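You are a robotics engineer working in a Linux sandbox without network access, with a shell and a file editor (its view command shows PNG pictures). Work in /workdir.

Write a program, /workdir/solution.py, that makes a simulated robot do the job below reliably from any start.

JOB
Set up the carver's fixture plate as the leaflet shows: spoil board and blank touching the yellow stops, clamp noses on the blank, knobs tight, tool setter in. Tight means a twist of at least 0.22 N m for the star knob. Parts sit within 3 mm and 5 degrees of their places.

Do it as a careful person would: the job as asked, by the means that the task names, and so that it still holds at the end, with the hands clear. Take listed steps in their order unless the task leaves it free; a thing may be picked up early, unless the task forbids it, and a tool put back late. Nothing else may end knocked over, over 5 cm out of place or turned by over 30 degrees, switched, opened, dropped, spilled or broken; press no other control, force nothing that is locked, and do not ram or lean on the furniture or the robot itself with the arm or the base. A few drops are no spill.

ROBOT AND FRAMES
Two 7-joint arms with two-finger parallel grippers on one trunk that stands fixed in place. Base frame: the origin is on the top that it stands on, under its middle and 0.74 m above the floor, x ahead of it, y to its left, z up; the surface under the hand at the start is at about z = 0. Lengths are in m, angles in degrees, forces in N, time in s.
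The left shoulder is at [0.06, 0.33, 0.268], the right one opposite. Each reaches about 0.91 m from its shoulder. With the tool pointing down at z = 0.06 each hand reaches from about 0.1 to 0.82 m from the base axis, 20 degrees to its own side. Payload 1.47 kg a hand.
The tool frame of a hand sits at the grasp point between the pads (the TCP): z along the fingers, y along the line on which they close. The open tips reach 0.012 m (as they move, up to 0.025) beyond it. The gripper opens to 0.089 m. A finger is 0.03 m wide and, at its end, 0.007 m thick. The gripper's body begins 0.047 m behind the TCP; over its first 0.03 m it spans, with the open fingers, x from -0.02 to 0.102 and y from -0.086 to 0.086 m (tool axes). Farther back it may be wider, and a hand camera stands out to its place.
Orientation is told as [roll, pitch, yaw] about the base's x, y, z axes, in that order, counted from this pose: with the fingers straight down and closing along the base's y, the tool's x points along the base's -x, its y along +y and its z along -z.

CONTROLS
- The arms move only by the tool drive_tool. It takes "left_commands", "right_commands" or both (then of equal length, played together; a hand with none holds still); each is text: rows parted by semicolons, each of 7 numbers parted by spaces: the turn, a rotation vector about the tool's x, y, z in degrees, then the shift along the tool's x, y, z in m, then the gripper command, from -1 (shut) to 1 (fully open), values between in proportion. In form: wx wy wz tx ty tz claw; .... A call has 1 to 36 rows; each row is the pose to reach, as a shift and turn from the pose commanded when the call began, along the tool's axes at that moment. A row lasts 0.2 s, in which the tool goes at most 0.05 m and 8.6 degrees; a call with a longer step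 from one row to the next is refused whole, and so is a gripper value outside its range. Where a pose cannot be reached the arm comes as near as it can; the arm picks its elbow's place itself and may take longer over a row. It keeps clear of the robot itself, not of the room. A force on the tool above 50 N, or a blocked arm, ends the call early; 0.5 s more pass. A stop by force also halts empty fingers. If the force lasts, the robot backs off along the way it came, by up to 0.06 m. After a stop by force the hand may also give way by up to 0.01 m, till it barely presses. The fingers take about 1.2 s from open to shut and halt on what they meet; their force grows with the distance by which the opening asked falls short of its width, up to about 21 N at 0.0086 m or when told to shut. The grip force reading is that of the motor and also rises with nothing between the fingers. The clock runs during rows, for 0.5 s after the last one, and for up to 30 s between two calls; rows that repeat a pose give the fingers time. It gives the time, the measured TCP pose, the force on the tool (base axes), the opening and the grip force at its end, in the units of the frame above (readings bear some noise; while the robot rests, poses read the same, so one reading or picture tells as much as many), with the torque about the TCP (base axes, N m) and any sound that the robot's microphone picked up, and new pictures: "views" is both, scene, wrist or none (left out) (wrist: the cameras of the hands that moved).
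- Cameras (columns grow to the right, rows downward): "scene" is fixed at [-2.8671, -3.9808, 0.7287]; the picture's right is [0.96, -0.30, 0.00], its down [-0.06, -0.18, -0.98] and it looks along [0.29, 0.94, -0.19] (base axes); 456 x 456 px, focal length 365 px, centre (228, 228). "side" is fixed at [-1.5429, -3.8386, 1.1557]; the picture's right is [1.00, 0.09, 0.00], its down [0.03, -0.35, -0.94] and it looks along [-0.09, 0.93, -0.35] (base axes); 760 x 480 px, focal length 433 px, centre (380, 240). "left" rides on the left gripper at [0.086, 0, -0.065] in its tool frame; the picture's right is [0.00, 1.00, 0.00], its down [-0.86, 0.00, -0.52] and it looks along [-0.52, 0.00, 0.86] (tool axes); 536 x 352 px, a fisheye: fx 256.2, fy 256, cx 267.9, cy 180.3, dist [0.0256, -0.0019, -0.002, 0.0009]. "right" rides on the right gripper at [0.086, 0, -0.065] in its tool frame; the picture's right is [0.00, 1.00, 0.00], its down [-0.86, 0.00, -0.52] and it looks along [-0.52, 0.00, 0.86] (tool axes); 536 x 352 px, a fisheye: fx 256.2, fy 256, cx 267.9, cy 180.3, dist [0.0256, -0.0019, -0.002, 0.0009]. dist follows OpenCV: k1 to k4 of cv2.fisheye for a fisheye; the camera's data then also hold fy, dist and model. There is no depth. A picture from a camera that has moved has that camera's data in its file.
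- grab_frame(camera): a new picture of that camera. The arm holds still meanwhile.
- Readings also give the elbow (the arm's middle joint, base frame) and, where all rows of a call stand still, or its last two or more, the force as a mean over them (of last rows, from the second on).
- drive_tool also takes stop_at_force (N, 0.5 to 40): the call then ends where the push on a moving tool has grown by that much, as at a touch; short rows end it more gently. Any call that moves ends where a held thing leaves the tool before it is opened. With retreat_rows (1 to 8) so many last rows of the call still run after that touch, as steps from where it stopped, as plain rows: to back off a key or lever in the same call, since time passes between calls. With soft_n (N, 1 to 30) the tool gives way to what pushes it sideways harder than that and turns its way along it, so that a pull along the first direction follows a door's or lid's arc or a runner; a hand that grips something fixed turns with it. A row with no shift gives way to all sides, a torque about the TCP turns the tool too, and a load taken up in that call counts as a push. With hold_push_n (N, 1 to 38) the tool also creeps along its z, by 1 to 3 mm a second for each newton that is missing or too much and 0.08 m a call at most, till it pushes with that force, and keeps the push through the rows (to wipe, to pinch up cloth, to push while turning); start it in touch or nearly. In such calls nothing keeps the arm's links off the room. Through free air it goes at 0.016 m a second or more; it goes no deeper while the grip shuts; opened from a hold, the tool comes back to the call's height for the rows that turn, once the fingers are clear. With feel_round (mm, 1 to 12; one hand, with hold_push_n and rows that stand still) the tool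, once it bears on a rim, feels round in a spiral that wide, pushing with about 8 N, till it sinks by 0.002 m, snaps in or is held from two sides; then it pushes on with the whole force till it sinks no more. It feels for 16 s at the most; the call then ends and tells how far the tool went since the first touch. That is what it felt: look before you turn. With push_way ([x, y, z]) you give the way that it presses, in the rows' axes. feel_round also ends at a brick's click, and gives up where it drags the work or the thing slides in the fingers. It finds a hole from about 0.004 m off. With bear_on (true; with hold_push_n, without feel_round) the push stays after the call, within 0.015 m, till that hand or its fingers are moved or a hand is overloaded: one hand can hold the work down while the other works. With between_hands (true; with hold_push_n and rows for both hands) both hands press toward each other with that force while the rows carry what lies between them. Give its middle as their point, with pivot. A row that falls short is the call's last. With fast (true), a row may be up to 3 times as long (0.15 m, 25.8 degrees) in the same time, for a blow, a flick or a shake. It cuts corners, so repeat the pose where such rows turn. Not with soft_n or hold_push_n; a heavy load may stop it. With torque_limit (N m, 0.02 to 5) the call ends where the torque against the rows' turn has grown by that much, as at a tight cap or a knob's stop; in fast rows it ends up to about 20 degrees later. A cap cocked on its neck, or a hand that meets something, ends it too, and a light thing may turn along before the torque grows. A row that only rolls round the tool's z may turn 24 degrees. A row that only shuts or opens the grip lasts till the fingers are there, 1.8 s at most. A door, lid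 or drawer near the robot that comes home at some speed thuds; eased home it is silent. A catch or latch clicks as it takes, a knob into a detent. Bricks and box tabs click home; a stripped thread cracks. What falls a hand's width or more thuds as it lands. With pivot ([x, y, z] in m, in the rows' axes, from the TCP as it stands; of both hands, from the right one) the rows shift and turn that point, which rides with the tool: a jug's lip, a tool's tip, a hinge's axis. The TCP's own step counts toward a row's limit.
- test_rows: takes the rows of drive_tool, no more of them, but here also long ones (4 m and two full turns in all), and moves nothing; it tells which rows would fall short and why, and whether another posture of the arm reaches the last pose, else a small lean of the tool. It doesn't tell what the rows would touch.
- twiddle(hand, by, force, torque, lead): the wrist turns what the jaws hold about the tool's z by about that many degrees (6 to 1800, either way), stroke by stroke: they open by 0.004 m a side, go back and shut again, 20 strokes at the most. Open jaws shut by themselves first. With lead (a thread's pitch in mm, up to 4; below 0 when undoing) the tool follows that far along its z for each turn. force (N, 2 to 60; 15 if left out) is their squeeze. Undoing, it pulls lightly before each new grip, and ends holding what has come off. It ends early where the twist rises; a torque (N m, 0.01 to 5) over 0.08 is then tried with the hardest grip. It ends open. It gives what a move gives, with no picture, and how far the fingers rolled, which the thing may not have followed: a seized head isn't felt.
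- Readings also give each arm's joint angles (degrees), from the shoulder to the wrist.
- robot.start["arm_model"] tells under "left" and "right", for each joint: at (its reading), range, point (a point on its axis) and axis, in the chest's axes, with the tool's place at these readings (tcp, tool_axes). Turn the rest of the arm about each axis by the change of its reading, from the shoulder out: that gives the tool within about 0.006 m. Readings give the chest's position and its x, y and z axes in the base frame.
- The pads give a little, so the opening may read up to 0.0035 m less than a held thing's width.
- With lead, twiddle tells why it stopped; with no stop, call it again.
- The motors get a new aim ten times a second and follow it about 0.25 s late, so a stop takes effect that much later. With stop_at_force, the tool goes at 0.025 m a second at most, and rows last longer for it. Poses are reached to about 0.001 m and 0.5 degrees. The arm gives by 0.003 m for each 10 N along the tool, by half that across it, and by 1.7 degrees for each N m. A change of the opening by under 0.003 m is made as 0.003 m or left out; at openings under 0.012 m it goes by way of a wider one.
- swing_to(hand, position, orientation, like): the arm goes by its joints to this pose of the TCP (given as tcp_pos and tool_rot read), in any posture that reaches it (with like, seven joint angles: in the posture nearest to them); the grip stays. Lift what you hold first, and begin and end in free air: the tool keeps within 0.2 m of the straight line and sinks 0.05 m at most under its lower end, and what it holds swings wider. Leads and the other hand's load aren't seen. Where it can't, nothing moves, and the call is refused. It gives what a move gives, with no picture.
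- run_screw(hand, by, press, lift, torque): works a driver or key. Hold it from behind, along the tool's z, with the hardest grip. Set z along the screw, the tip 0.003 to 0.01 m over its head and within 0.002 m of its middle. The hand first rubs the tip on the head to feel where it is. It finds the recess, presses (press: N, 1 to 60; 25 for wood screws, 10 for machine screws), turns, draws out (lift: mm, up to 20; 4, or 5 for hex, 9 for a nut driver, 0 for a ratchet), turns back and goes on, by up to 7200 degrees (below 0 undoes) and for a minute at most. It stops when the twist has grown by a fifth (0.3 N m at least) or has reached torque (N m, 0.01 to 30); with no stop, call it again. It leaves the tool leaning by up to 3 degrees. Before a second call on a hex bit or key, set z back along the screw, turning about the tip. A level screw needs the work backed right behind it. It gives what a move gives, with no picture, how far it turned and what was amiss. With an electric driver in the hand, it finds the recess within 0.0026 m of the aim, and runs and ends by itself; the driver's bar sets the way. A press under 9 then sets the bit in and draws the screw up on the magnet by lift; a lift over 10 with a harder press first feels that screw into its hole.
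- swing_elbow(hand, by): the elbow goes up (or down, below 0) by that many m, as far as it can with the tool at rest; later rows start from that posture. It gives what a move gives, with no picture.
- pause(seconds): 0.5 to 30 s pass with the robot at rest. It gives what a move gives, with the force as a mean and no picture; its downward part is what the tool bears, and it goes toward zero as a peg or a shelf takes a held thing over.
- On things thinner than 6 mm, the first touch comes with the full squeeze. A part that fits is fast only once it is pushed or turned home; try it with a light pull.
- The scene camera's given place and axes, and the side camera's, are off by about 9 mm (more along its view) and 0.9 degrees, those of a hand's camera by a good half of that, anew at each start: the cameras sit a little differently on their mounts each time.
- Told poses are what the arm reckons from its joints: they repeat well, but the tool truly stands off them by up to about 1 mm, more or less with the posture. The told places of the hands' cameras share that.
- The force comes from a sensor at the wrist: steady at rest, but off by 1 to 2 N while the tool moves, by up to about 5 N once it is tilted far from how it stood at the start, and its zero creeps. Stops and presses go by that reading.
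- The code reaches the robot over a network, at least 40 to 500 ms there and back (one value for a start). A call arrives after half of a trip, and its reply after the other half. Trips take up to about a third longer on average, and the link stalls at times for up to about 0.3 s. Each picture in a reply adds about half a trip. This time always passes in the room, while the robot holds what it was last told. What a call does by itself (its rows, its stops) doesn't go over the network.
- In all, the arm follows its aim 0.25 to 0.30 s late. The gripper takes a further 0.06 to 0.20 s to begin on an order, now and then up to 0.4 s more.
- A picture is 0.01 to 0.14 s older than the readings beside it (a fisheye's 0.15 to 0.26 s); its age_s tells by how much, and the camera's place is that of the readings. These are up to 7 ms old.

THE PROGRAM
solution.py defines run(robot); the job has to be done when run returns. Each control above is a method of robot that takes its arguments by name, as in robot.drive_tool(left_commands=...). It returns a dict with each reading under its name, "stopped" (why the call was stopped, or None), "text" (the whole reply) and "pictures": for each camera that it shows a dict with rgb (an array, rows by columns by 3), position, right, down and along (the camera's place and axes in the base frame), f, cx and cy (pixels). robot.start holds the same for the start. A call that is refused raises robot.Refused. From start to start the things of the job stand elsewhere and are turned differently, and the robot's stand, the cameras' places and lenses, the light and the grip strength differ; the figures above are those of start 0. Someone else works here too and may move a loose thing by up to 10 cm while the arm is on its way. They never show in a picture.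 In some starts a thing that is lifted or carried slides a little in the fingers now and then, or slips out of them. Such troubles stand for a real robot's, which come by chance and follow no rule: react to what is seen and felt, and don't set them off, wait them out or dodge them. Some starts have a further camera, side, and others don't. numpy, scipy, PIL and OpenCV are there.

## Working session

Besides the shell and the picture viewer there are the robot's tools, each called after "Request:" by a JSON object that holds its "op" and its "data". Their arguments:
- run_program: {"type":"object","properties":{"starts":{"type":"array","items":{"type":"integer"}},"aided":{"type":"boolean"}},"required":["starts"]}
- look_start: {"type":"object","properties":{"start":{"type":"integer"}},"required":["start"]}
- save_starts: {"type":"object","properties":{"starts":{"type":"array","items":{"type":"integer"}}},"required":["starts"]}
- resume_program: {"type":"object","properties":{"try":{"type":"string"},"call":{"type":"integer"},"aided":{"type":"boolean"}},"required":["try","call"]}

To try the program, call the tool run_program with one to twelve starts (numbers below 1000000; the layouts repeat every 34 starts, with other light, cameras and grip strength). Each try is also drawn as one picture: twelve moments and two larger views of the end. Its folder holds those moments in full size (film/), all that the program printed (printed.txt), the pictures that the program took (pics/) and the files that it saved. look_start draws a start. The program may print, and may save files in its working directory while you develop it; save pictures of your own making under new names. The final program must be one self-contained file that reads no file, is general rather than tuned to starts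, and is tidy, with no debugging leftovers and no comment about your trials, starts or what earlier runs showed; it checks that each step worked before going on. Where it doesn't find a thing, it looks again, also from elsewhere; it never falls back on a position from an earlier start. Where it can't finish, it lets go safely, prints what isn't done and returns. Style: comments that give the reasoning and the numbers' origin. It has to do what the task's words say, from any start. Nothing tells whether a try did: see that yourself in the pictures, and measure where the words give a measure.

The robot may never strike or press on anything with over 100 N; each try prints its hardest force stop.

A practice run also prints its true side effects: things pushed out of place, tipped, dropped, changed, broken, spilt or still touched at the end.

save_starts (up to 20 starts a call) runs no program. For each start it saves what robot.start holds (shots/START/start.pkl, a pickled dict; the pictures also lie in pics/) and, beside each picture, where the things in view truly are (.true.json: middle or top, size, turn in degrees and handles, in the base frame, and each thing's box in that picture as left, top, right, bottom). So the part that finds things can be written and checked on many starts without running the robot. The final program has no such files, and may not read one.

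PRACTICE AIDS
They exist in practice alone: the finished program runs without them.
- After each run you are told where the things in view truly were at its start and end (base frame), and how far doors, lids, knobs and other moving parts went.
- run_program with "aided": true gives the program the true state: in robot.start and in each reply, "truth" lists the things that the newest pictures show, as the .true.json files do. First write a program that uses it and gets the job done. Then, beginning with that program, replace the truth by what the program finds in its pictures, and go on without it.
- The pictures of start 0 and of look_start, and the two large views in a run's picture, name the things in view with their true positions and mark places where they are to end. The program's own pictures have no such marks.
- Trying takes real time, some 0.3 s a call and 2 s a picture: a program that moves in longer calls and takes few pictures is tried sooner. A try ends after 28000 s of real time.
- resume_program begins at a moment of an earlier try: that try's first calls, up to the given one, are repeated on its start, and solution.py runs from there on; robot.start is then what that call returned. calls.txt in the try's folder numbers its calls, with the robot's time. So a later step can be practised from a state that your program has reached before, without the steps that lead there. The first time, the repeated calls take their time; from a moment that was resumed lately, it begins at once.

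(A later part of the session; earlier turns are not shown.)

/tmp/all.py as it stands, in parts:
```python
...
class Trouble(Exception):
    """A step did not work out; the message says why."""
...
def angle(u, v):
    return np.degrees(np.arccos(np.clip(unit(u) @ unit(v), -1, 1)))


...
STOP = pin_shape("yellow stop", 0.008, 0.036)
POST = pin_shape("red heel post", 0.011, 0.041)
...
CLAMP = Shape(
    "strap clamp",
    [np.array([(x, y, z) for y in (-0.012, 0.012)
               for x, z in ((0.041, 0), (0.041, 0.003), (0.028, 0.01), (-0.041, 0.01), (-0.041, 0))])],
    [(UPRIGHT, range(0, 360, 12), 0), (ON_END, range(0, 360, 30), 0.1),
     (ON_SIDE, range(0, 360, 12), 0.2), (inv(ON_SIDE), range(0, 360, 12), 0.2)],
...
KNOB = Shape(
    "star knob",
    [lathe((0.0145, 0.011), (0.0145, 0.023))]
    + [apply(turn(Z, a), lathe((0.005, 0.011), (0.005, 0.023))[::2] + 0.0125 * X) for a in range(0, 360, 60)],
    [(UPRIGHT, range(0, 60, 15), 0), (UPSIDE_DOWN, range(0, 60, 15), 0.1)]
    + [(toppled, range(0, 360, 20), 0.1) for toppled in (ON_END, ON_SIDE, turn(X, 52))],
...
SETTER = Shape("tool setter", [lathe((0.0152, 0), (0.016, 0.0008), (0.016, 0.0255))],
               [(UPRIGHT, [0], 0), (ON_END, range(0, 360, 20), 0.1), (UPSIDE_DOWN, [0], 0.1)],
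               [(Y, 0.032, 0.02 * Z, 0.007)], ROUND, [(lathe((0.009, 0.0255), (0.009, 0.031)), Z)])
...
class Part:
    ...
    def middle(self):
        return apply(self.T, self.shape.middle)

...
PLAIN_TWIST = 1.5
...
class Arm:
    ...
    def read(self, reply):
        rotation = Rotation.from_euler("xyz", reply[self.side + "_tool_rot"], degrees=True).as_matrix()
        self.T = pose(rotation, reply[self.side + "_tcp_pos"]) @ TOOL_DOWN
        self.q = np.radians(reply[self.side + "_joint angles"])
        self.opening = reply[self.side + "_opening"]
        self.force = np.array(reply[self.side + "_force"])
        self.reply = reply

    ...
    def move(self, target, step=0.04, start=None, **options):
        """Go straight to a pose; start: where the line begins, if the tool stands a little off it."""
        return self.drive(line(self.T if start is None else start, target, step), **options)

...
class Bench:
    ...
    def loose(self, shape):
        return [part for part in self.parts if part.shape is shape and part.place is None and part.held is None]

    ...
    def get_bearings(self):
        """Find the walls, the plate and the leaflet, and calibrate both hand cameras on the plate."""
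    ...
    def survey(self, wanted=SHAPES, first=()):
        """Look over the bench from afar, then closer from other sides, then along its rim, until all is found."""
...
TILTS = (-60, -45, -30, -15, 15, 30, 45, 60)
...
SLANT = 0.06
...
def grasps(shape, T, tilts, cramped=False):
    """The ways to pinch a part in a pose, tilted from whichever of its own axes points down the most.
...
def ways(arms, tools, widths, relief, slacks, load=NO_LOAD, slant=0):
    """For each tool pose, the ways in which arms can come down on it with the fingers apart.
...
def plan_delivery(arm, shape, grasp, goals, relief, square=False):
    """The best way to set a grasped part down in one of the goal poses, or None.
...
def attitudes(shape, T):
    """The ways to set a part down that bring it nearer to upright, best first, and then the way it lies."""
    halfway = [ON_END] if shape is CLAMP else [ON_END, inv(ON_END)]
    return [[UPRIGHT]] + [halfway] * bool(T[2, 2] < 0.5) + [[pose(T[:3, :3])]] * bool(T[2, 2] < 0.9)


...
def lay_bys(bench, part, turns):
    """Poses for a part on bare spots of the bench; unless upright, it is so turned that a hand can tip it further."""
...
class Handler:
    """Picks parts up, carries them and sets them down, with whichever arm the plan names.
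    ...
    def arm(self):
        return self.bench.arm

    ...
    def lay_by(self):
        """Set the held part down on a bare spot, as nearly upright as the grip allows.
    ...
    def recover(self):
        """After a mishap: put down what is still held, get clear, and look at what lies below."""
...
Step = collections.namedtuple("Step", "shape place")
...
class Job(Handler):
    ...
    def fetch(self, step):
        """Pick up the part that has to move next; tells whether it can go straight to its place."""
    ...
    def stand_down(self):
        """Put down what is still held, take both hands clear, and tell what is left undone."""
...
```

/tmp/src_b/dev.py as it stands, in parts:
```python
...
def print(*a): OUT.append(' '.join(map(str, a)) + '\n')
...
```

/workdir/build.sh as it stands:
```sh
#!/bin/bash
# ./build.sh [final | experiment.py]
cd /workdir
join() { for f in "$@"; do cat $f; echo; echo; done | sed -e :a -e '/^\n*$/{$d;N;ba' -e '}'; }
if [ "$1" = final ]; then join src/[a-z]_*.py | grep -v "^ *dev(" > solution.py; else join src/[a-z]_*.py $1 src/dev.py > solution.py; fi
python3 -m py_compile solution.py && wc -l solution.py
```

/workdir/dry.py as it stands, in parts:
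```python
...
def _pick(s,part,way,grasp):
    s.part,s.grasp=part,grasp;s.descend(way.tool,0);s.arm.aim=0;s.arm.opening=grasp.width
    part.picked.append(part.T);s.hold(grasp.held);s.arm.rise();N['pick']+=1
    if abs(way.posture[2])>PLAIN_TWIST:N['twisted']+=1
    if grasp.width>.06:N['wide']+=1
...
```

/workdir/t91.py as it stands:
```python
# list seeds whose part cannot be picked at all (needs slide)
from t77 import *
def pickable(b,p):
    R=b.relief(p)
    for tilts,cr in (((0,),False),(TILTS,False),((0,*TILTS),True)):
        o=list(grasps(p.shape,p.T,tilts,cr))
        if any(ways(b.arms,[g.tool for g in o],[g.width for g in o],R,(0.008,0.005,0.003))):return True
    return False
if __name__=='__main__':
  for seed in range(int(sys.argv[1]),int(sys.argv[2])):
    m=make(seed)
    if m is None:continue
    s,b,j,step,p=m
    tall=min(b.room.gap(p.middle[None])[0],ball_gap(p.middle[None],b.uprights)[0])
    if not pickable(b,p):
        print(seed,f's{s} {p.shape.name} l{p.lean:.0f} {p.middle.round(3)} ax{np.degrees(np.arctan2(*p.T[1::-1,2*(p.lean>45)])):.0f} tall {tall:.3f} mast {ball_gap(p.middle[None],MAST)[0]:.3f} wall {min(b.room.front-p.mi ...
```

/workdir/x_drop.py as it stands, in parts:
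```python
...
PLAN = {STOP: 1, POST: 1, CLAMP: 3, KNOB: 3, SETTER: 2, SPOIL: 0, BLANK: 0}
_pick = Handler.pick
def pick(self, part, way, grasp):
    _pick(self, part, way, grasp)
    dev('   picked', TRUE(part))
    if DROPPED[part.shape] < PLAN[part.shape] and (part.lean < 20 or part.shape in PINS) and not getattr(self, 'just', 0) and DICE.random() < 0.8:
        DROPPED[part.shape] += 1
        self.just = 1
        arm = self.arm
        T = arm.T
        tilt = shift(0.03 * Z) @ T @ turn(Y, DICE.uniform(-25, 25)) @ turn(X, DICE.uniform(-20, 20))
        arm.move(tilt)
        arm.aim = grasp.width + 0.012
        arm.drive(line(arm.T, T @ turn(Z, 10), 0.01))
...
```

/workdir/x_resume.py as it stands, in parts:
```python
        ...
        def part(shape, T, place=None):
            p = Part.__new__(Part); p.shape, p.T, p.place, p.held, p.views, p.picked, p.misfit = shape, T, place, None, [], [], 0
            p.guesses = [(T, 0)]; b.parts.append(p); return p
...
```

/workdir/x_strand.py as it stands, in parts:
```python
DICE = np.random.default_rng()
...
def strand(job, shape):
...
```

```bash
cd /workdir && export OMP_NUM_THREADS=1 && (timeout 550 python3 dry.py 17 26 > /tmp/dryb.txt 2>&1 &) ; timeout 550 python3 dry.py 26 34 2>&1 | tail -20; sleep 20; cat /tmp/dryb.txt; cat x_strand.py; cat cases/unpickable.txt | head -40; cat t93.py
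```

```text
ok  26 s26 {'swing': 58, 'pick': 19} 26s 
ok  27 s27 {'swing': 70, 'pick': 17} 19s 
ok  28 s28 {'swing': 48, 'pick': 15} 12s 
ok  29 s29 {'swing': 47, 'pick': 16} 9s 
ok  30 s30 {'swing': 47, 'pick': 16} 9s 
ok  31 s31 {'swing': 55, 'pick': 18} 24s 
ok  32 s32 {'swing': 59, 'pick': 20} 29s 
ok  33 s33 {'swing': 49, 'pick': 17} 15s 
ok  17 s17 {'swing': 43, 'pick': 15} 11s 
ok  18 s18 {'swing': 56, 'pick': 18} 20s 
ok  19 s19 {'swing': 38, 'pick': 12} 12s 
ok  20 s20 {'swing': 46, 'pick': 16} 12s 
ok  21 s21 {'swing': 49, 'pick': 16} 11s 
ok  22 s22 {'swing': 42, 'pick': 15} 6s 
ok  23 s23 {'swing': 47, 'pick': 16} 10s 
ok  24 s24 {'swing': 50, 'pick': 16} 12s 
ok  25 s25 {'swing': 46, 'pick': 17} 16s 
DICE = np.random.default_rng()
def push_to(job, part, target):
    b = job.bench; others, body = b.relief(without=part), apply(part.T, part.shape.skin)
    for share in (1, .9, .8, .7):
        move = (target - part.middle) * (1, 1, 0) * share
        tools, costs = map(np.array, zip(*pushes(part, unit(move))))
        move = move + RUN_UP * unit(move)
        free = hand_fits(b, tools) & hand_fits(b, shift(move) @ tools)
        found = ways(b.arms, tools[free], [0] * free.sum(), others, [0])
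        options = [way._replace(cost=way.cost + cost) for cost, some in zip(costs[free], found) for way in some]
        for way in sorted(options, key=lambda way: way.cost)[:15]:
            if all(ways([way.arm], swept(way.tool, move), [0] * 7, others, [0])):
                job.slide(part, way, move, False); b.inspect(part)
                print('TEST stranded', part.shape.name, 'aim', target[:2].round(3), 'at', part.middle.round(3), 'lean', round(part.lean), part in b.parts); return
    print('TEST cannot push')
def strand(job, shape):
    b = job.bench
    for _ in range(40):
        part = b.loose(shape)[DICE.integers(len(b.loose(shape)))]
        r = {STOP: .012, POST: .014, CLAMP: .016, KNOB: .017, SETTER: .016}[shape]
        kind = DICE.choice(3, p=(.5, .15, .35))
        if kind < 2:
            out = apply(turn(Z, DICE.uniform(-70, 70)), X)
            centre = b.arms[DICE.integers(2)].chain.shoulder * (1, 1, 0) if kind == 0 else 0 * X
            target = centre + out * ((.066, .058)[kind] + r + DICE.uniform(.003, .015))
        else:
            side = DICE.choice((-1, 1)); out = b.room.leaflet[:3, 1] * side
            target = apply(b.room.leaflet, [DICE.uniform(.02, .1), side * (.21 + r + DICE.uniform(.005, .015)), 0])
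        rest = ON_END if shape in PINS else UPRIGHT
        head = np.degrees(np.arctan2(out[1], out[0]))
        goals = [shape.resting(turn(Z, head + yaw) @ rest, target + far * out, 0) for far in (.075, .1) for yaw in ((90, 270, 75, 105, 255, 285) if shape in (*PINS, CLAMP) else range(0, 360, 30))]
        if bare(b, b.relief(without=part), np.array([target + .075 * out, target + .04 * out, target + .1 * out]) + .01 * Z).min() < .035: continue
        if not plan_move(b, part, goals, PLAIN_TWIST): continue
        for _ in range(2):
            plan = plan_move(b, part, goals, PLAIN_TWIST)
            if not plan: return
            way, grasp = plan
            b.send(way.arm, way.posture, way.opening); b.digest(b.look(), part)
        job.pick(part, way, grasp)
        goals = [shape.resting(turn(Z, head + yaw) @ rest @ turn(Z, spin), target + far * out, 0) for far in (.075, .1) for spin in (range(0, 360, 15) if shape in PINS else [0]) for yaw in ((90, 270, 75, 105, 255, 285) if shape in (*PINS, CLAMP) else range(0, 360, 15))]
        tool = job.carry(goals)[0] @ inv(part.held)
        job.descend(tool, .006); job.lower(tool, .006, .006); job.let_go(.006); job.leave(); b.inspect(part)
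        return push_to(job, part, target + part.middle[2] * Z)
_slide = Handler.slide
def slide(self, part, way, move, by_top):
    before = part.middle
    _slide(self, part, way, move, by_top)
    print('TEST slide', part.shape.name, before.round(3), 'by', move[:2].round(3), 'top' * by_top, 'lean', round(angle(way.tool[:3, 2], -Z)), '->', part.middle.round(3))
Handler.slide = slide
def run(robot):
    job = Job(robot); b = job.bench
    b.get_bearings(); b.survey()
    for shape in (STOP, POST, (CLAMP, KNOB, KNOB, SETTER)[DICE.integers(4)]):
        try: strand(job, shape)
        except Trouble as e:
            print('TEST trouble', e); job.recover()
    b.get_bearings = lambda: None
    try: job.work()
    except Trouble as trouble: print(f"Giving up: {trouble}.")
    job.stand_down()
25 s17 yellow stop l90 [0.515 0.139 0.008] ax103 tall 0.061 mast 0.467 wall 0.227
49 s1 red heel post l90 [ 0.511 -0.05   0.011] ax-168 tall 0.028 mast 0.445 wall 0.246
70 s21 red heel post l90 [0.072 0.229 0.011] ax87 tall 0.034 mast 0.185 wall 0.271
150 s17 yellow stop l90 [ 0.207 -0.064  0.008] ax67 tall 0.162 mast 0.162 wall 0.536
171 s27 yellow stop l90 [0.143 0.241 0.008] ax-20 tall 0.054 mast 0.226 wall 0.359
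242 s25 yellow stop l90 [0.146 0.324 0.008] ax73 tall 0.018 mast 0.301 wall 0.326
245 s33 strap clamp l0 [ 0.086 -0.017  0.005] ax-146 tall 0.034 mast 0.034 wall 0.657
251 s3 strap clamp l0 [ 0.059 -0.08   0.005] ax30 tall 0.046 mast 0.046 wall 0.679
273 s4 yellow stop l90 [ 0.509 -0.062  0.008] ax129 tall 0.021 mast 0.445 wall 0.233
300 s1 star knob l0 [ 0.117 -0.254  0.012] ax37 tall 0.027 mast 0.225 wall 0.640
309 s20 red heel post l90 [0.688 0.121 0.011] ax-92 tall 0.059 mast 0.628 wall 0.059
321 s12 star knob l0 [ 0.142 -0.303  0.011] ax52 tall 0.019 mast 0.280 wall 0.553
326 s7 yellow stop l90 [0.453 0.17  0.008] ax39 tall 0.062 mast 0.419 wall 0.294
351 s20 star knob l0 [ 0.518 -0.342  0.011] ax-150 tall 0.014 mast 0.557 wall 0.230
380 s18 red heel post l90 [ 0.406 -0.091  0.011] ax70 tall 0.084 mast 0.350 wall 0.284
406 s27 yellow stop l90 [0.192 0.172 0.008] ax143 tall 0.138 mast 0.203 wall 0.428
460 s7 yellow stop l90 [0.51  0.068 0.008] ax-112 tall 0.011 mast 0.447 wall 0.238
476 s26 yellow stop l90 [0.646 0.298 0.008] ax58 tall 0.017 mast 0.644 wall 0.092
478 s7 strap clamp l0 [ 0.08  -0.244  0.005] ax-174 tall 0.021 mast 0.202 wall 0.667
506 s20 red heel post l90 [0.094 0.223 0.011] ax19 tall 0.045 mast 0.187 wall 0.277
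516 s7 yellow stop l90 [0.44  0.166 0.008] ax-139 tall 0.074 mast 0.405 wall 0.308
619 s11 yellow stop l90 [0.537 0.351 0.008] ax47 tall 0.024 mast 0.578 wall 0.158
643 s17 yellow stop l90 [0.546 0.103 0.008] ax-76 tall 0.025 mast 0.488 wall 0.196
664 s21 star knob l0 [ 0.517 -0.11   0.011] ax103 tall 0.018 mast 0.460 wall 0.231
667 s18 yellow stop l90 [ 0.032 -0.07   0.008] ax161 tall 0.023 mast 0.023 wall 0.620
684 s5 star knob l0 [0.052 0.089 0.011] ax-11 tall 0.049 mast 0.049 wall 0.705
689 s10 yellow stop l90 [0.095 0.027 0.008] ax178 tall 0.045 mast 0.045 wall 0.473
695 s4 yellow stop l90 [0.627 0.036 0.008] ax36 tall 0.014 mast 0.558 wall 0.116
730 s17 red heel post l90 [ 0.511 -0.041  0.011] ax-71 tall 0.018 mast 0.444 wall 0.232
772 s3 yellow stop l90 [0.064 0.238 0.008] ax56 tall 0.024 mast 0.192 wall 0.362
782 s4 yellow stop l90 [0.66  0.053 0.008] ax-94 tall 0.032 mast 0.592 wall 0.083
830 s6 red heel post l90 [0.557 0.379 0.011] ax-22 tall 0.019 mast 0.610 wall 0.196
850 s14 yellow stop l90 [0.462 0.176 0.008] ax-19 tall 0.069 mast 0.429 wall 0.286
862 s29 star knob l0 [ 0.117 -0.262  0.012] ax-131 tall 0.021 mast 0.232 wall 0.631
866 s27 red heel post l90 [0.153 0.265 0.011] ax-178 tall 0.045 mast 0.251 wall 0.335
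880 s25 yellow stop l90 [0.526 0.267 0.008] ax108 tall 0.083 mast 0.525 wall 0.212
881 s11 red heel post l90 [0.471 0.071 0.011] ax-131 tall 0.014 mast 0.409 wall 0.224
894 s14 yellow stop l90 [0.542 0.187 0.008] ax-36 tall 0.028 mast 0.506 wall 0.206
902 s25 red heel post l90 [ 0.517 -0.085  0.011] ax-129 tall 0.018 mast 0.456 wall 0.221
922 s31 strap clamp l0 [0.205 0.266 0.005] ax-85 tall 0.090 mast 0.281 wall 0.534
from t91 import *
def pick2(b,p,sl,tilts=TILTS):
    R=b.relief(p);o=list(grasps(p.shape,p.T,tilts,True))
    return sum(map(bool,ways(b.arms,[g.tool for g in o],[g.width for g in o],R,(0.008,0.005,0.003),slant=sl)))
for l in open('/tmp/c1.txt').read().strip().split('\n')+open('/tmp/c2.txt').read().strip().split('\n'):
    if 'free' not in l:continue
    s,b,j,step,p=make(int(l.split()[0]))
    print(' '.join(l.split()[:9]),l.split()[-1],[pick2(b,p,sl) for sl in (0.03,0.045,0.06,0.09)],flush=True)
```

```bash
cd /workdir && python3 - <<'E'
s=open('x_strand.py').read()
s=s.replace("kind = DICE.choice(3, p=(.5, .15, .35))","kind = 1").replace("DICE.uniform(-70, 70)","DICE.uniform(-35, 35)").replace("DICE.uniform(.003, .015))\n        else","DICE.uniform(.005, .02))\n        else")
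s=s.replace("for shape in (STOP, POST, (CLAMP, KNOB, KNOB, SETTER)[DICE.integers(4)]):","for shape in ((STOP, POST, CLAMP, SETTER, KNOB, STOP, CLAMP)[DICE.integers(7)],):")
s=s.replace("def run(robot):","""_pick = Handler.pick
def pick(self, part, way, grasp):
    if way.slant: print('TEST slanted pick', part.shape.name, part.middle.round(3), way.arm.side, round(angle(way.tool[:3, 2], -Z)))
    _pick(self, part, way, grasp)
    if way.slant:
        print('TEST slanted pick done'); self.slanted = True
Handler.pick = pick
_finish = Job.finish
def finish(self, n):
    _finish(self, n)
    if getattr(self, 'slanted', 0) and self.part is getattr(self, 'stranded', None): raise SystemExit
def run(robot):""")
open('x_slant.py','w').write(s)
E
./build.sh x_slant.py; cat src/dev.py
```

```text
2580 solution.py


# ======================================================================= DEV ONLY
import pickle, time, traceback, zlib
_real_run = run
LOG = []
OUT = []
import builtins
_print = builtins.print
def print(*a): OUT.append(' '.join(map(str, a)) + '\n')
def _slim(r):
    r = dict(r)
    r['pictures'] = {k: {**v, 'rgb': cv2.imencode('.png', np.asarray(v['rgb']))[1].tobytes()} for k, v in (r.get('pictures') or {}).items() if k in ('left', 'right')}
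    return r
class Spy:
    def __init__(s, robot):
        s.r = robot; s.start = robot.start; s.Refused = robot.Refused
        LOG.append(('start', {}, _slim(robot.start)))
    def __getattr__(s, name):
        def f(**kw):
            try: r = getattr(s.r, name)(**kw)
            except s.Refused as e:
                LOG.append((name, kw, str(e))); print(f'[{len(LOG)-1}] REFUSED', name, e); raise
            LOG.append((name, kw, _slim(r)))
            for k in r:
                if 'leant' in k or 'sound' in k or 'heard' in k: print(f'[{len(LOG)-1}] !!!', k, r[k] if 'leant' not in k else '')
            if name == 'swing_to':
                d = np.abs(np.array(r[kw['hand'] + '_joint angles']) - kw['like']).max()
                if d > 25: print(f'[{len(LOG)-1}] swing off by {d:.1f} deg')
            return r
        return f
def run(robot):
    t0 = time.process_time()
    try: _real_run(Spy(robot))
    except Exception: print(traceback.format_exc()[-1500:])
    pickle.dump(LOG, open('log.pkl', 'wb'))
    print(f'calls {len(LOG)} cpu {time.process_time()-t0:.0f}')
    open('dev.txt', 'w').write(''.join(OUT))
    _print(''.join(l for l in OUT if not l.startswith('[') or '!!!' in l or 'REFUSED' in l)[-1500:])
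def dev(*a):
    print(f'[{len(LOG)-1}]', *[np.round(x, 4 if np.abs(x).max() < 0.7 and np.ndim(x) == 0 else 2 if np.abs(x).max() > 0.7 else 3) if isinstance(x, (float, np.ndarray)) else x for x in a])

_survey = Bench.survey
def _snap(b, *a):
    _survey(b, *a)
    if not a:
        pickle.dump(dict(plate=b.plate, room=vars(b.room), arms=[(x.mount, x.plate) for x in b.arms], parts=[(p.shape.name, p.T, p.misfit) for p in b.parts]), open('bench.pkl', 'wb'))
        dev('surveyed; missing', {s.name: b.missing(s) for s in SHAPES if b.missing(s)})
Bench.survey = _snap
def TRUE(part):
    for _, _, r in LOG[::-1]:
        if isinstance(r, dict) and r.get('truth'):
            c = [t for t in r['truth'] if part.shape.name.split()[-1] in t['name'] and norm(part.middle - t['centre']) < 0.05]
            if c:
                t = min(c, key=lambda t: norm(part.middle - t['centre']))
                return f"TRUE err {np.round((part.middle - t['centre']) * 1000, 1)} lean {part.lean:.0f}/{t.get('tilt')}"
    return ''
```

Request:
{"op": "run_program", "data": {"starts": [301,306,2,10,33,3]}}

```text
start 301: the program ran to its end; ended at 1425 s after 507 calls; force stops 0; side effects: none; picture: runs/043_start301/film.png
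truly, at the start (base frame, m): yellow stop middle [0.559, 0.237, 0.018], turned -150.0 degrees; red heel post middle [0.442, 0.331, 0.021], turned 4.0 degrees; blue strap clamp middle [0.24, -0.579, 0.005], turned 127.0 degrees; yellow stop middle [0.451, -0.017, 0.018], turned 37.0 degrees; red heel post middle [0.514, 0.335, 0.021], turned 173.0 degrees; blue strap clamp middle [0.465, -0.389, 0.005], turned -158.0 degrees; yellow stop middle [0.473, 0.294, 0.018], turned -4.0 degrees; red heel post middle [0.475, 0.032, 0.021], turned -171.0 degrees; blue strap clamp middle [0.273, -0.399, 0.005], turned 164.0 degrees; spoil board middle [0.151, 0.177, 0.005], turned 100.0 degrees; thick carving blank middle [0.338, 0.201, 0.009], turned -87.0 degrees; green tool setter middle [0.198, -0.311, 0.016], turned 173.0 degrees; star knob middle [0.148, -0.201, 0.012], turned -122.0 degrees; star knob middle [0.386, -0.341, 0.012], turned 17.0 degrees; star knob middle [0.257, -0.293, 0.012], turned 134.0 degrees; drilled post block middle [0.453, 0.173, 0.01], turned -90.0 degrees
truly, at the end (base frame, m): yellow stop middle [0.37, -0.152, 0.023], turned 149.0 degrees; red heel post middle [0.245, -0.054, 0.026], turned -136.0 degrees; blue strap clamp middle [0.274, -0.149, 0.051], turned -90.0 degrees; yellow stop middle [0.333, -0.003, 0.023], turned -8.0 degrees; red heel post middle [0.421, -0.102, 0.026], turned 88.0 degrees; blue strap clamp middle [0.274, -0.053, 0.051], turned -90.0 degrees; yellow stop middle [0.37, -0.051, 0.023], turned -79.0 degrees; blue strap clamp middle [0.392, -0.101, 0.051], turned 89.0 degrees; spoil board middle [0.334, -0.101, 0.023], turned -90.0 degrees; thick carving blank middle [0.334, -0.102, 0.037], turned -91.0 degrees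; green tool setter middle [0.403, -0.21, 0.026], turned 166.0 degrees; star knob middle [0.283, -0.15, 0.067], turned -3.0 degrees; star knob middle [0.283, -0.054, 0.067], turned -168.0 degrees; star knob middle [0.383, -0.102, 0.067], turned -72.0 degrees
TEST slide tool setter [ 0.161 -0.108  0.016] by [-0.087  0.057]  lean 20 -> [ 0.077 -0.053  0.016]
TEST stranded tool setter aim [ 0.078 -0.052] at [ 0.08  -0.051  0.016] lean 0 True
The fixture is set up.
calls 508 cpu 63

start 306: the program ran to its end; ended at 1487 s after 521 calls; force stops 0; side effects: none; picture: runs/043_start306/film.png
truly, at the start (base frame, m): yellow stop middle [0.533, 0.228, 0.008], turned -79.0 degrees; red heel post middle [0.614, 0.264, 0.021], turned 148.0 degrees; blue strap clamp middle [0.474, -0.451, 0.005], turned -41.0 degrees; yellow stop middle [0.325, 0.307, 0.018], turned 171.0 degrees; red heel post middle [0.186, -0.003, 0.011], turned 91.0 degrees; blue strap clamp middle [0.34, -0.363, 0.005], turned 128.0 degrees; yellow stop middle [0.629, 0.112, 0.018], turned 94.0 degrees; red heel post middle [0.445, 0.329, 0.021], turned 36.0 degrees; blue strap clamp middle [0.16, -0.243, 0.005], turned 8.0 degrees; spoil board middle [0.095, 0.149, 0.005], turned 168.0 degrees; thick carving blank middle [0.346, 0.154, 0.009], turned -84.0 degrees; green tool setter middle [0.168, -0.48, 0.016], turned 41.0 degrees; star knob middle [0.363, -0.462, 0.012], turned 110.0 degrees; star knob middle [0.417, -0.549, 0.012], turned 112.0 degrees; star knob middle [0.175, -0.375, 0.012], turned -22.0 degrees; leaflet middle [0.581, -0.148, 0.133], turned -91.0 degrees
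truly, at the end (base frame, m): yellow stop middle [0.37, -0.151, 0.023], turned -101.0 degrees; red heel post middle [0.421, -0.102, 0.026], turned 28.0 degrees; blue strap clamp middle [0.273, -0.15, 0.051], turned -90.0 degrees; yellow stop middle [0.37, -0.051, 0.023], turned 102.0 degrees; red heel post middle [0.245, -0.15, 0.026], turned -3.0 degrees; blue strap clamp middle [0.274, -0.054, 0.051], turned -90.0 degrees; yellow stop middle [0.333, -0.003, 0.023], turned -20.0 degrees; red heel post middle [0.245, -0.054, 0.026], turned -87.0 degrees; blue strap clamp middle [0.391, -0.102, 0.051], turned 90.0 degrees; thick carving blank middle [0.334, -0.101, 0.037], turned -90.0 degrees; green tool setter middle [0.403, -0.209, 0.026], turned 159.0 degrees; star knob middle [0.283, -0.054, 0.067], turned -21.0 degrees; star knob middle [0.383, -0.102, 0.067], turned -44.0 degrees; star knob middle [0.283, -0.15, 0.067], turned 116.0 degrees
TEST slide red heel post [0.16  0.023 0.011] by [-0.077 -0.011]  lean 20 -> [0.086 0.012 0.011]
TEST stranded red heel post aim [0.087 0.012] at [0.094 0.01  0.011] lean 90 True
red heel post: there is no room to set it down as it is held.
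The fixture is set up.
calls 522 cpu 71

start 2: the program ran to its end; ended at 1724 s after 539 calls; force stops 0; side effects: none; picture: runs/043_start2/film.png
truly, at the start (base frame, m): yellow stop middle [0.306, 0.445, 0.018], turned -7.0 degrees; red heel post middle [0.428, 0.669, 0.021], turned 43.0 degrees; blue strap clamp middle [0.397, -0.202, 0.005], turned -23.0 degrees; yellow stop middle [0.451, 0.188, 0.018], turned 10.0 degrees; red heel post middle [0.186, 0.298, 0.021], turned 8.0 degrees; blue strap clamp middle [0.433, -0.036, 0.005], turned -11.0 degrees; yellow stop middle [0.295, 0.356, 0.008], turned 57.0 degrees; red heel post middle [0.465, 0.104, 0.021], turned 45.0 degrees; blue strap clamp middle [0.226, -0.16, 0.005], turned -116.0 degrees; spoil board middle [0.155, 0.507, 0.005], turned -144.0 degrees; thick carving blank middle [0.359, 0.463, 0.009], turned -91.0 degrees; green tool setter middle [0.076, 0.072, 0.016], turned -144.0 degrees; star knob middle [0.229, 0.021, 0.012], turned -157.0 degrees; star knob middle [0.16, 0.179, 0.012], turned 73.0 degrees; star knob middle [0.379, -0.286, 0.012], turned -156.0 degrees; leaflet middle [0.624, 0.091, 0.133], turned -88.0 degrees
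truly, at the end (base frame, m): red heel post middle [0.421, 0.198, 0.026], turned -91.0 degrees; blue strap clamp middle [0.273, 0.151, 0.051], turned -90.0 degrees; yellow stop middle [0.37, 0.248, 0.023], turned 56.0 degrees; red heel post middle [0.245, 0.246, 0.026], turned 15.0 degrees; blue strap clamp middle [0.275, 0.246, 0.051], turned -90.0 degrees; yellow stop middle [0.37, 0.148, 0.023], turned -56.0 degrees; red heel post middle [0.245, 0.15, 0.026], turned 51.0 degrees; blue strap clamp middle [0.392, 0.198, 0.051], turned 90.0 degrees; spoil board middle [0.334, 0.199, 0.023], turned -90.0 degrees; thick carving blank middle [0.334, 0.199, 0.037], turned 90.0 degrees; green tool setter middle [0.404, 0.091, 0.026], turned -35.0 degrees; star knob middle [0.383, 0.198, 0.067], turned -46.0 degrees; star knob middle [0.283, 0.15, 0.067], turned 142.0 degrees; star knob middle [0.283, 0.246, 0.067], turned -14.0 degrees
TEST slide tool setter [ 0.184 -0.061  0.016] by [-0.099  0.033]  lean 20 -> [ 0.088 -0.03   0.016]
TEST stranded tool setter aim [ 0.088 -0.03 ] at [ 0.09  -0.028  0.016] lean 0 True
TEST slide yellow stop [0.295 0.355 0.008] by [-0.025  0.016] top lean 0 -> [0.269 0.371 0.008]
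yellow stop: it had to be slid into the open.
TEST slide blank [0.359 0.463 0.009] by [-0.008 -0.013] top lean 0 -> [0.351 0.45  0.009]
blank: it had to be slid into the open.
The fixture is set up.
calls 540 cpu 100

start 10: the program ran to its end; ended at 1576 s after 547 calls; force stops 0; side effects: none; picture: runs/043_start10/film.png
truly, at the start (base frame, m): yellow stop middle [0.584, 0.189, 0.018], turned -169.0 degrees; red heel post middle [0.545, 0.129, 0.021], turned -126.0 degrees; blue strap clamp middle [0.334, -0.345, 0.005], turned -70.0 degrees; yellow stop middle [0.086, -0.024, 0.018], turned 5.0 degrees; red heel post middle [0.47, -0.07, 0.021], turned 36.0 degrees; blue strap clamp middle [0.143, -0.104, 0.005], turned -120.0 degrees; yellow stop middle [0.536, 0.324, 0.018], turned -65.0 degrees; red heel post middle [0.143, 0.016, 0.021], turned -116.0 degrees; blue strap clamp middle [0.574, -0.417, 0.005], turned 65.0 degrees; spoil board middle [0.163, 0.19, 0.005], turned 80.0 degrees; thick carving blank middle [0.291, 0.187, 0.009], turned -87.0 degrees; green tool setter middle [0.175, -0.312, 0.016], turned 22.0 degrees; star knob middle [0.485, -0.433, 0.012], turned 88.0 degrees; star knob middle [0.231, -0.416, 0.012], turned -26.0 degrees; star knob middle [0.33, -0.482, 0.012], turned 145.0 degrees; leaflet middle [0.623, -0.14, 0.133], turned -88.0 degrees
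truly, at the end (base frame, m): yellow stop middle [0.333, -0.003, 0.023], turned 116.0 degrees; red heel post middle [0.421, -0.102, 0.026], turned 154.0 degrees; blue strap clamp middle [0.274, -0.15, 0.051], turned -90.0 degrees; yellow stop middle [0.37, -0.152, 0.023], turned -124.0 degrees; red heel post middle [0.245, -0.15, 0.026], turned 8.0 degrees; blue strap clamp middle [0.392, -0.102, 0.051], turned 90.0 degrees; yellow stop middle [0.37, -0.051, 0.023], turned -146.0 degrees; red heel post middle [0.245, -0.054, 0.026], turned -79.0 degrees; blue strap clamp middle [0.273, -0.054, 0.051], turned -91.0 degrees; spoil board middle [0.334, -0.101, 0.023], turned 90.0 degrees; thick carving blank middle [0.334, -0.101, 0.037], turned -90.0 degrees; green tool setter middle [0.402, -0.211, 0.026], turned 14.0 degrees; star knob middle [0.383, -0.102, 0.067], turned -43.0 degrees; star knob middle [0.283, -0.15, 0.067], turned 102.0 degrees; star knob middle [0.283, -0.054, 0.067], turned 14.0 degrees
yellow stop: it did not come up with the hand.
spoil board: there is no room to set it down as it is held.
[335] !!! heard thud
strap clamp: the right arm was stopped on its way: stopped (right hand): the held thing left the tool; the commanded pose is now the measured one.
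strap clamp: it lies the other way up.
star knob: the fingers did not close on it.
The fixture is set up.
calls 548 cpu 92

start 33: the program ran to its end; ended at 1714 s after 574 calls; force stops 0; side effects: none; picture: runs/043_start33/film.png
truly, at the start (base frame, m): yellow stop middle [0.563, 0.42, 0.018], turned 31.0 degrees; red heel post middle [0.321, 0.536, 0.021], turned 82.0 degrees; blue strap clamp middle [0.201, -0.126, 0.005], turned -1.0 degrees; yellow stop middle [0.536, 0.365, 0.008], turned -94.0 degrees; red heel post middle [0.365, 0.517, 0.021], turned -172.0 degrees; blue strap clamp middle [0.17, -0.02, 0.005], turned 127.0 degrees; yellow stop middle [0.498, 0.247, 0.018], turned -126.0 degrees; red heel post middle [0.259, 0.306, 0.021], turned -90.0 degrees; blue strap clamp middle [0.161, 0.158, 0.005], turned 164.0 degrees; spoil board middle [0.206, 0.403, 0.005], turned 170.0 degrees; thick carving blank middle [0.349, 0.398, 0.009], turned -92.0 degrees; green tool setter middle [0.356, -0.135, 0.016], turned -84.0 degrees; star knob middle [0.2, -0.269, 0.012], turned 4.0 degrees; star knob middle [0.486, 0.165, 0.012], turned 73.0 degrees; star knob middle [0.282, -0.103, 0.012], turned -34.0 degrees; leaflet middle [0.627, 0.068, 0.133], turned -90.0 degrees
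truly, at the end (base frame, m): red heel post middle [0.245, 0.146, 0.026], turned -23.0 degrees; blue strap clamp middle [0.274, 0.051, 0.051], turned -90.0 degrees; yellow stop middle [0.37, 0.048, 0.023], turned 120.0 degrees; red heel post middle [0.421, 0.098, 0.026], turned -173.0 degrees; blue strap clamp middle [0.273, 0.146, 0.051], turned -91.0 degrees; yellow stop middle [0.37, 0.148, 0.023], turned 146.0 degrees; red heel post middle [0.245, 0.05, 0.026], turned -106.0 degrees; blue strap clamp middle [0.393, 0.099, 0.051], turned 90.0 degrees; spoil board middle [0.334, 0.098, 0.023], turned -90.0 degrees; thick carving blank middle [0.334, 0.098, 0.037], turned 90.0 degrees; green tool setter middle [0.403, -0.011, 0.026], turned -86.0 degrees; star knob middle [0.283, 0.05, 0.067], turned 38.0 degrees; star knob middle [0.383, 0.098, 0.067], turned 169.0 degrees; star knob middle [0.283, 0.146, 0.067], turned 139.0 degrees
TEST trouble it did not come up with the hand
blank: it is no longer where it was.
The fixture is set up.
calls 575 cpu 105

start 3: the program ran to its end; ended at 1369 s after 449 calls; force stops 0; side effects: none; picture: runs/043_start3/film.png
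truly, at the start (base frame, m): yellow stop middle [0.068, 0.175, 0.018], turned -4.0 degrees; red heel post middle [0.523, 0.398, 0.021], turned -47.0 degrees; blue strap clamp middle [0.469, -0.39, 0.005], turned 156.0 degrees; yellow stop middle [0.411, 0.471, 0.018], turned 143.0 degrees; red heel post middle [0.257, 0.355, 0.021], turned 49.0 degrees; blue strap clamp middle [0.37, -0.266, 0.005], turned 118.0 degrees; yellow stop middle [0.201, 0.242, 0.018], turned 28.0 degrees; red heel post middle [0.513, 0.129, 0.021], turned 4.0 degrees; blue strap clamp middle [0.046, -0.144, 0.005], turned -74.0 degrees; spoil board middle [0.258, 0.257, 0.005], turned -89.0 degrees; thick carving blank middle [0.341, 0.313, 0.009], turned -90.0 degrees; green tool setter middle [0.29, -0.226, 0.016], turned -86.0 degrees; star knob middle [0.334, -0.391, 0.012], turned -2.0 degrees; star knob middle [0.453, -0.258, 0.012], turned 88.0 degrees; star knob middle [0.223, -0.252, 0.012], turned -95.0 degrees; drilled post block middle [0.453, 0.273, 0.01], turned -90.0 degrees
truly, at the end (base frame, m): yellow stop middle [0.37, -0.052, 0.023], turned 4.0 degrees; red heel post middle [0.245, 0.046, 0.026], turned 121.0 degrees; blue strap clamp middle [0.274, -0.05, 0.051], turned -90.0 degrees; red heel post middle [0.421, -0.001, 0.026], turned 66.0 degrees; blue strap clamp middle [0.275, 0.046, 0.051], turned -90.0 degrees; yellow stop middle [0.37, 0.048, 0.023], turned 9.0 degrees; blue strap clamp middle [0.393, -0.002, 0.051], turned 90.0 degrees; spoil board middle [0.334, -0.001, 0.023], turned -90.0 degrees; thick carving blank middle [0.334, -0.002, 0.037], turned -90.0 degrees; green tool setter middle [0.404, -0.11, 0.026], turned -112.0 degrees; star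 knob middle [0.283, 0.046, 0.067], turned -151.0 degrees; star knob middle [0.283, -0.05, 0.067], turned -110.0 degrees; star knob middle [0.383, -0.002, 0.067], turned 91.0 degrees
TEST slide strap clamp [0.181 0.003 0.005] by [-0.094 -0.   ]  lean 36 -> [0.09  0.003 0.005]
TEST stranded strap clamp aim [0.08  0.003] at [0.145 0.02  0.005] lean 0 True
[140] REFUSED swing_to it found no way there; nothing moved
The fixture is set up.
calls 450 cpu 46
```

```bash
cd /workdir && cat mk_resume.py | cut -c1-220 | head -40; grep -n "slide\|no hand\|slid" runs/042_start411/dev.txt | head -20; ./build.sh
```

```text
# python3 mk_resume.py run n_fitted [last_step] -> x_resume.py (for resume_program)
import pickle,sys,base64,cv2,numpy as np
run,n=sys.argv[1],int(sys.argv[2]);last=int(sys.argv[3]) if len(sys.argv)>3 else 15
log=pickle.load(open(f'runs/{run}/log.pkl','rb'));st=dict(log[0][2]);st.pop('truth',None)
for p in st['pictures'].values():
    im=cv2.imdecode(np.frombuffer(p['rgb'],np.uint8),1);p['rgb']=cv2.resize(im,None,fx=.25,fy=.25,interpolation=cv2.INTER_AREA).tolist()
    for k in p:
        if isinstance(p[k],np.ndarray):p[k]=p[k].tolist()
d=pickle.load(open(f'runs/{run}/bench.pkl','rb'))
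def plain(x):
    if isinstance(x,np.ndarray):return x.tolist()
    if isinstance(x,np.generic):return x.item()
    if isinstance(x,dict):return {k:plain(v) for k,v in x.items()}
    if isinstance(x,(list,tuple)):return [plain(v) for v in x]
    return x
import zlib,json
blob=base64.b64encode(zlib.compress(json.dumps(plain([st,d])).encode())).decode()
open('x_resume.py','w').write(f'''import base64, json, zlib
OLD, SAVED = json.loads(zlib.decompress(base64.b64decode("{blob}")))
def run(robot):
    for p in OLD['pictures'].values(): p['rgb'] = np.array(p['rgb'], np.uint8)
    now = robot.pause(seconds=0.5)
    robot.start = {{**OLD, **{{k: v for k, v in now.items() if k != 'pictures'}}}}
    del STEPS[{last}:]
    job = Job(robot); b = job.bench
    def bearings():
        vars(b.room).update({{k: np.array(v) for k, v in SAVED['room'].items()}})
        for a, (m, p) in zip(b.arms, SAVED['arms']): a.mount, a.plate, a.aim = np.array(m), np.array(p), min(a.opening, FULL_OPENING)
        b.arm = min(b.arms, key=lambda a: a.T[2, 3]); b.plate = b.arm.plate
        def part(shape, T, place=None):
            p = Part.__new__(Part); p.shape, p.T, p.place, p.held, p.views, p.picked, p.misfit = shape, T, place, None, [], [], 0
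            p.guesses = [(T, 0)]; b.parts.append(p); return p
        for n, s in enumerate(STEPS[:{n}]): job.fitted[n] = part(s.shape, b.plate @ s.place, s.place)
        part(BLOCK, np.array([T for name, T, _ in SAVED['parts'] if name == BLOCK.name][0]))
    b.get_bearings = bearings
    try: job.work()
    except Trouble as trouble: print(f"Giving up: {{trouble}}.")
    job.stand_down()
''')
92:[313] slide [ 0.027 -0.069  0.005] [ 0.064 -0.001  0.   ] False left [ 0.549  0.691 -0.47 ] [-31.0, -97.0, 78.0, 63.0, 45.0, 136.0, 99.0]
93:strap clamp: it had to be slid into the open.
94:[330] slide [ 0.059 -0.053  0.005] [0.051 0.039 0.   ] False left [-0.67  0.06 -0.74] [53.0, 13.0, 23.0, 125.0, 39.0, 65.0, 115.0]
95:strap clamp: it had to be slid into the open.
96:strap clamp: no hand can get at it.
97:[346] slide [ 0.065 -0.037  0.005] [0.076 0.056 0.   ] False left [-0.59  0.26 -0.77] [69.0, 18.0, 9.0, 115.0, 30.0, 75.0, 129.0]
98:strap clamp: it had to be slid into the open.
99:strap clamp: no hand can get at it.
100:strap clamp: no hand can get at it.
101:strap clamp: no hand can get at it.
102:strap clamp: no hand can get at it.
103:strap clamp: no hand can get at it.
104:strap clamp: no hand can get at it.
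105:strap clamp: no hand can get at it.
106:strap clamp: no hand can get at it.
107:strap clamp: no hand can get at it.
108:strap clamp: no hand can get at it.
109:strap clamp: no hand can get at it.
110:strap clamp: no hand can get at it.
111:strap clamp: no hand can get at it.
2507 solution.py
```

Request:
{"op": "run_program", "data": {"starts": [411]}}

```text
start 411: the program ran to its end; ended at 1273 s after 411 calls; force stops 0; side effects: none; picture: runs/044_start411/film.png
truly, at the start (base frame, m): yellow stop middle [0.068, 0.175, 0.018], turned -4.0 degrees; red heel post middle [0.523, 0.397, 0.021], turned -47.0 degrees; blue strap clamp middle [0.469, -0.391, 0.005], turned 156.0 degrees; yellow stop middle [0.411, 0.471, 0.018], turned 143.0 degrees; red heel post middle [0.257, 0.355, 0.021], turned 49.0 degrees; blue strap clamp middle [0.37, -0.266, 0.005], turned 118.0 degrees; yellow stop middle [0.201, 0.242, 0.018], turned 28.0 degrees; red heel post middle [0.513, 0.129, 0.021], turned 4.0 degrees; spoil board middle [0.258, 0.257, 0.005], turned -89.0 degrees; thick carving blank middle [0.341, 0.313, 0.009], turned -90.0 degrees; green tool setter middle [0.29, -0.227, 0.016], turned -86.0 degrees; star knob middle [0.334, -0.392, 0.012], turned -2.0 degrees; star knob middle [0.453, -0.258, 0.012], turned 88.0 degrees; star knob middle [0.223, -0.252, 0.012], turned -95.0 degrees; leaflet middle [0.615, -0.142, 0.133], turned -89.0 degrees; drilled post block middle [0.453, 0.273, 0.01], turned -90.0 degrees
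truly, at the end (base frame, m): yellow stop middle [0.37, -0.052, 0.023], turned 28.0 degrees; red heel post middle [0.245, 0.046, 0.026], turned 156.0 degrees; blue strap clamp middle [0.274, -0.05, 0.051], turned -89.0 degrees; yellow stop middle [0.333, 0.097, 0.023], turned -103.0 degrees; red heel post middle [0.421, -0.002, 0.026], turned 26.0 degrees; blue strap clamp middle [0.393, -0.001, 0.051], turned 89.0 degrees; yellow stop middle [0.37, 0.048, 0.023], turned 17.0 degrees; blue strap clamp middle [0.275, 0.046, 0.051], turned -90.0 degrees; thick carving blank middle [0.334, -0.001, 0.037], turned -90.0 degrees; green tool setter middle [0.403, -0.11, 0.026], turned -88.0 degrees; star knob middle [0.283, 0.046, 0.067], turned 136.0 degrees; star knob middle [0.283, -0.05, 0.067], turned -108.0 degrees; star knob middle [0.383, -0.002, 0.067], turned 93.0 degrees
The fixture is set up.
calls 412 cpu 42
```

```bash
cd /workdir && grep -n "clamp" runs/044_start411/dev.txt | head -20
```

```text
68:[267] grip strap clamp left tilt 0 open 0.024 at [ 0.369 -0.267  0.005] fit [-2.47  0.2   0.2 ] 0.0997 0.92 0.9742415 q [61, 54, 4, 70, -3, 56, 93]
78:[280]    check strap clamp misfit 0.04 off 0.4 turned 0.2
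79:[288] grip strap clamp left tilt 30 open 0.024 at [ 0.046 -0.143  0.005] fit [0.19  0.069 0.032] 0.0438 0.92 0.90749556 q [65, 21, 15, 130, 47, 36, 56]
87:[299]    check strap clamp misfit 0.05 off 1.1 turned 0.3
88:[308] grip strap clamp right tilt 0 open 0.024 at [ 0.469 -0.391  0.006] fit [0.01  0.262 0.116] 0.028 0.93 0.94995046 q [-12, 12, 4, 140, -3, 27, 109]
97:[319]    check strap clamp misfit 0.07 off 0.2 turned 0.4
98:[319]    check strap clamp misfit 0.16 off 1.2 turned 0.3
111:[344]    check strap clamp misfit 0.03 off 1.0 turned 0.3
124:[368]    check strap clamp misfit 0.09 off 1.6 turned 1.1
125:[368]    check strap clamp misfit 0.07 off 1.2 turned 0.1
126:[368]    check strap clamp misfit 0.03 off 0.4 turned 1.3
138:[391]    check strap clamp misfit 0.05 off 1.3 turned 0.5
139:[391]    check strap clamp misfit 0.18 off 0.8 turned 0.8
```

```bash
cd /workdir && python3 - <<'E'
s=open('x_slant.py').read()
s=s[:s.index("_finish = Job.finish")]
s+='''
def slant_only(bench, part):
    relief = bench.relief(without=part)
    options = list(grasps(part.shape, part.T, TILTS, True))
    found = ways(bench.arms, [g.tool for g in options], [g.width for g in options], relief, (0.008, 0.005, 0.003), slant=SLANT)
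    picks = sorted(((w.cost + 5 * abs(inv(g.held)[0, 3]), w, g) for g, some in zip(options, found) for w in some if abs(w.posture[2]) < PLAIN_TWIST), key=lambda p: p[0])
    for turns in attitudes(part.shape, part.T):
        goals = lay_bys(bench, part, turns)
        for _, w, g in picks[:12]:
            if plan_delivery(w.arm, part.shape, g, goals, relief): return w, g
def run(robot):
    job = Job(robot); b = job.bench
    b.get_bearings(); b.survey()
    for shape in (STOP, POST, CLAMP, SETTER, KNOB):
        try:
            strand(job, shape)
            part = min(b.loose(shape), key=lambda p: norm(p.middle[:2]))
            print('TEST', shape.name, part.middle.round(3))
            def choose(step):
                plan = slant_only(b, part)
                if not plan: raise Trouble('no slanted plan')
                return part, *plan, False
            job.choose = choose
            job.fetch(Step(shape, None)); job.lay_by()
            print('TEST laid', part.middle.round(3), round(part.lean))
        except Trouble as e:
            print('TEST trouble', e); job.recover()
    job.stand_down()
'''
s=s.replace("print('TEST slide', part.shape.name, before.round(3), 'by', move[:2].round(3), 'top' * by_top, 'lean', round(angle(way.tool[:3, 2], -Z)), '->', part.middle.round(3))","pass").replace("print('TEST stranded', part.shape.name, 'aim', target[:2].round(3), 'at', part.middle.round(3), 'lean', round(part.lean), part in b.parts); return","return")
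open('x_slant2.py','w').write(s)
E
./build.sh x_slant2.py
```

```text
2593 solution.py
```

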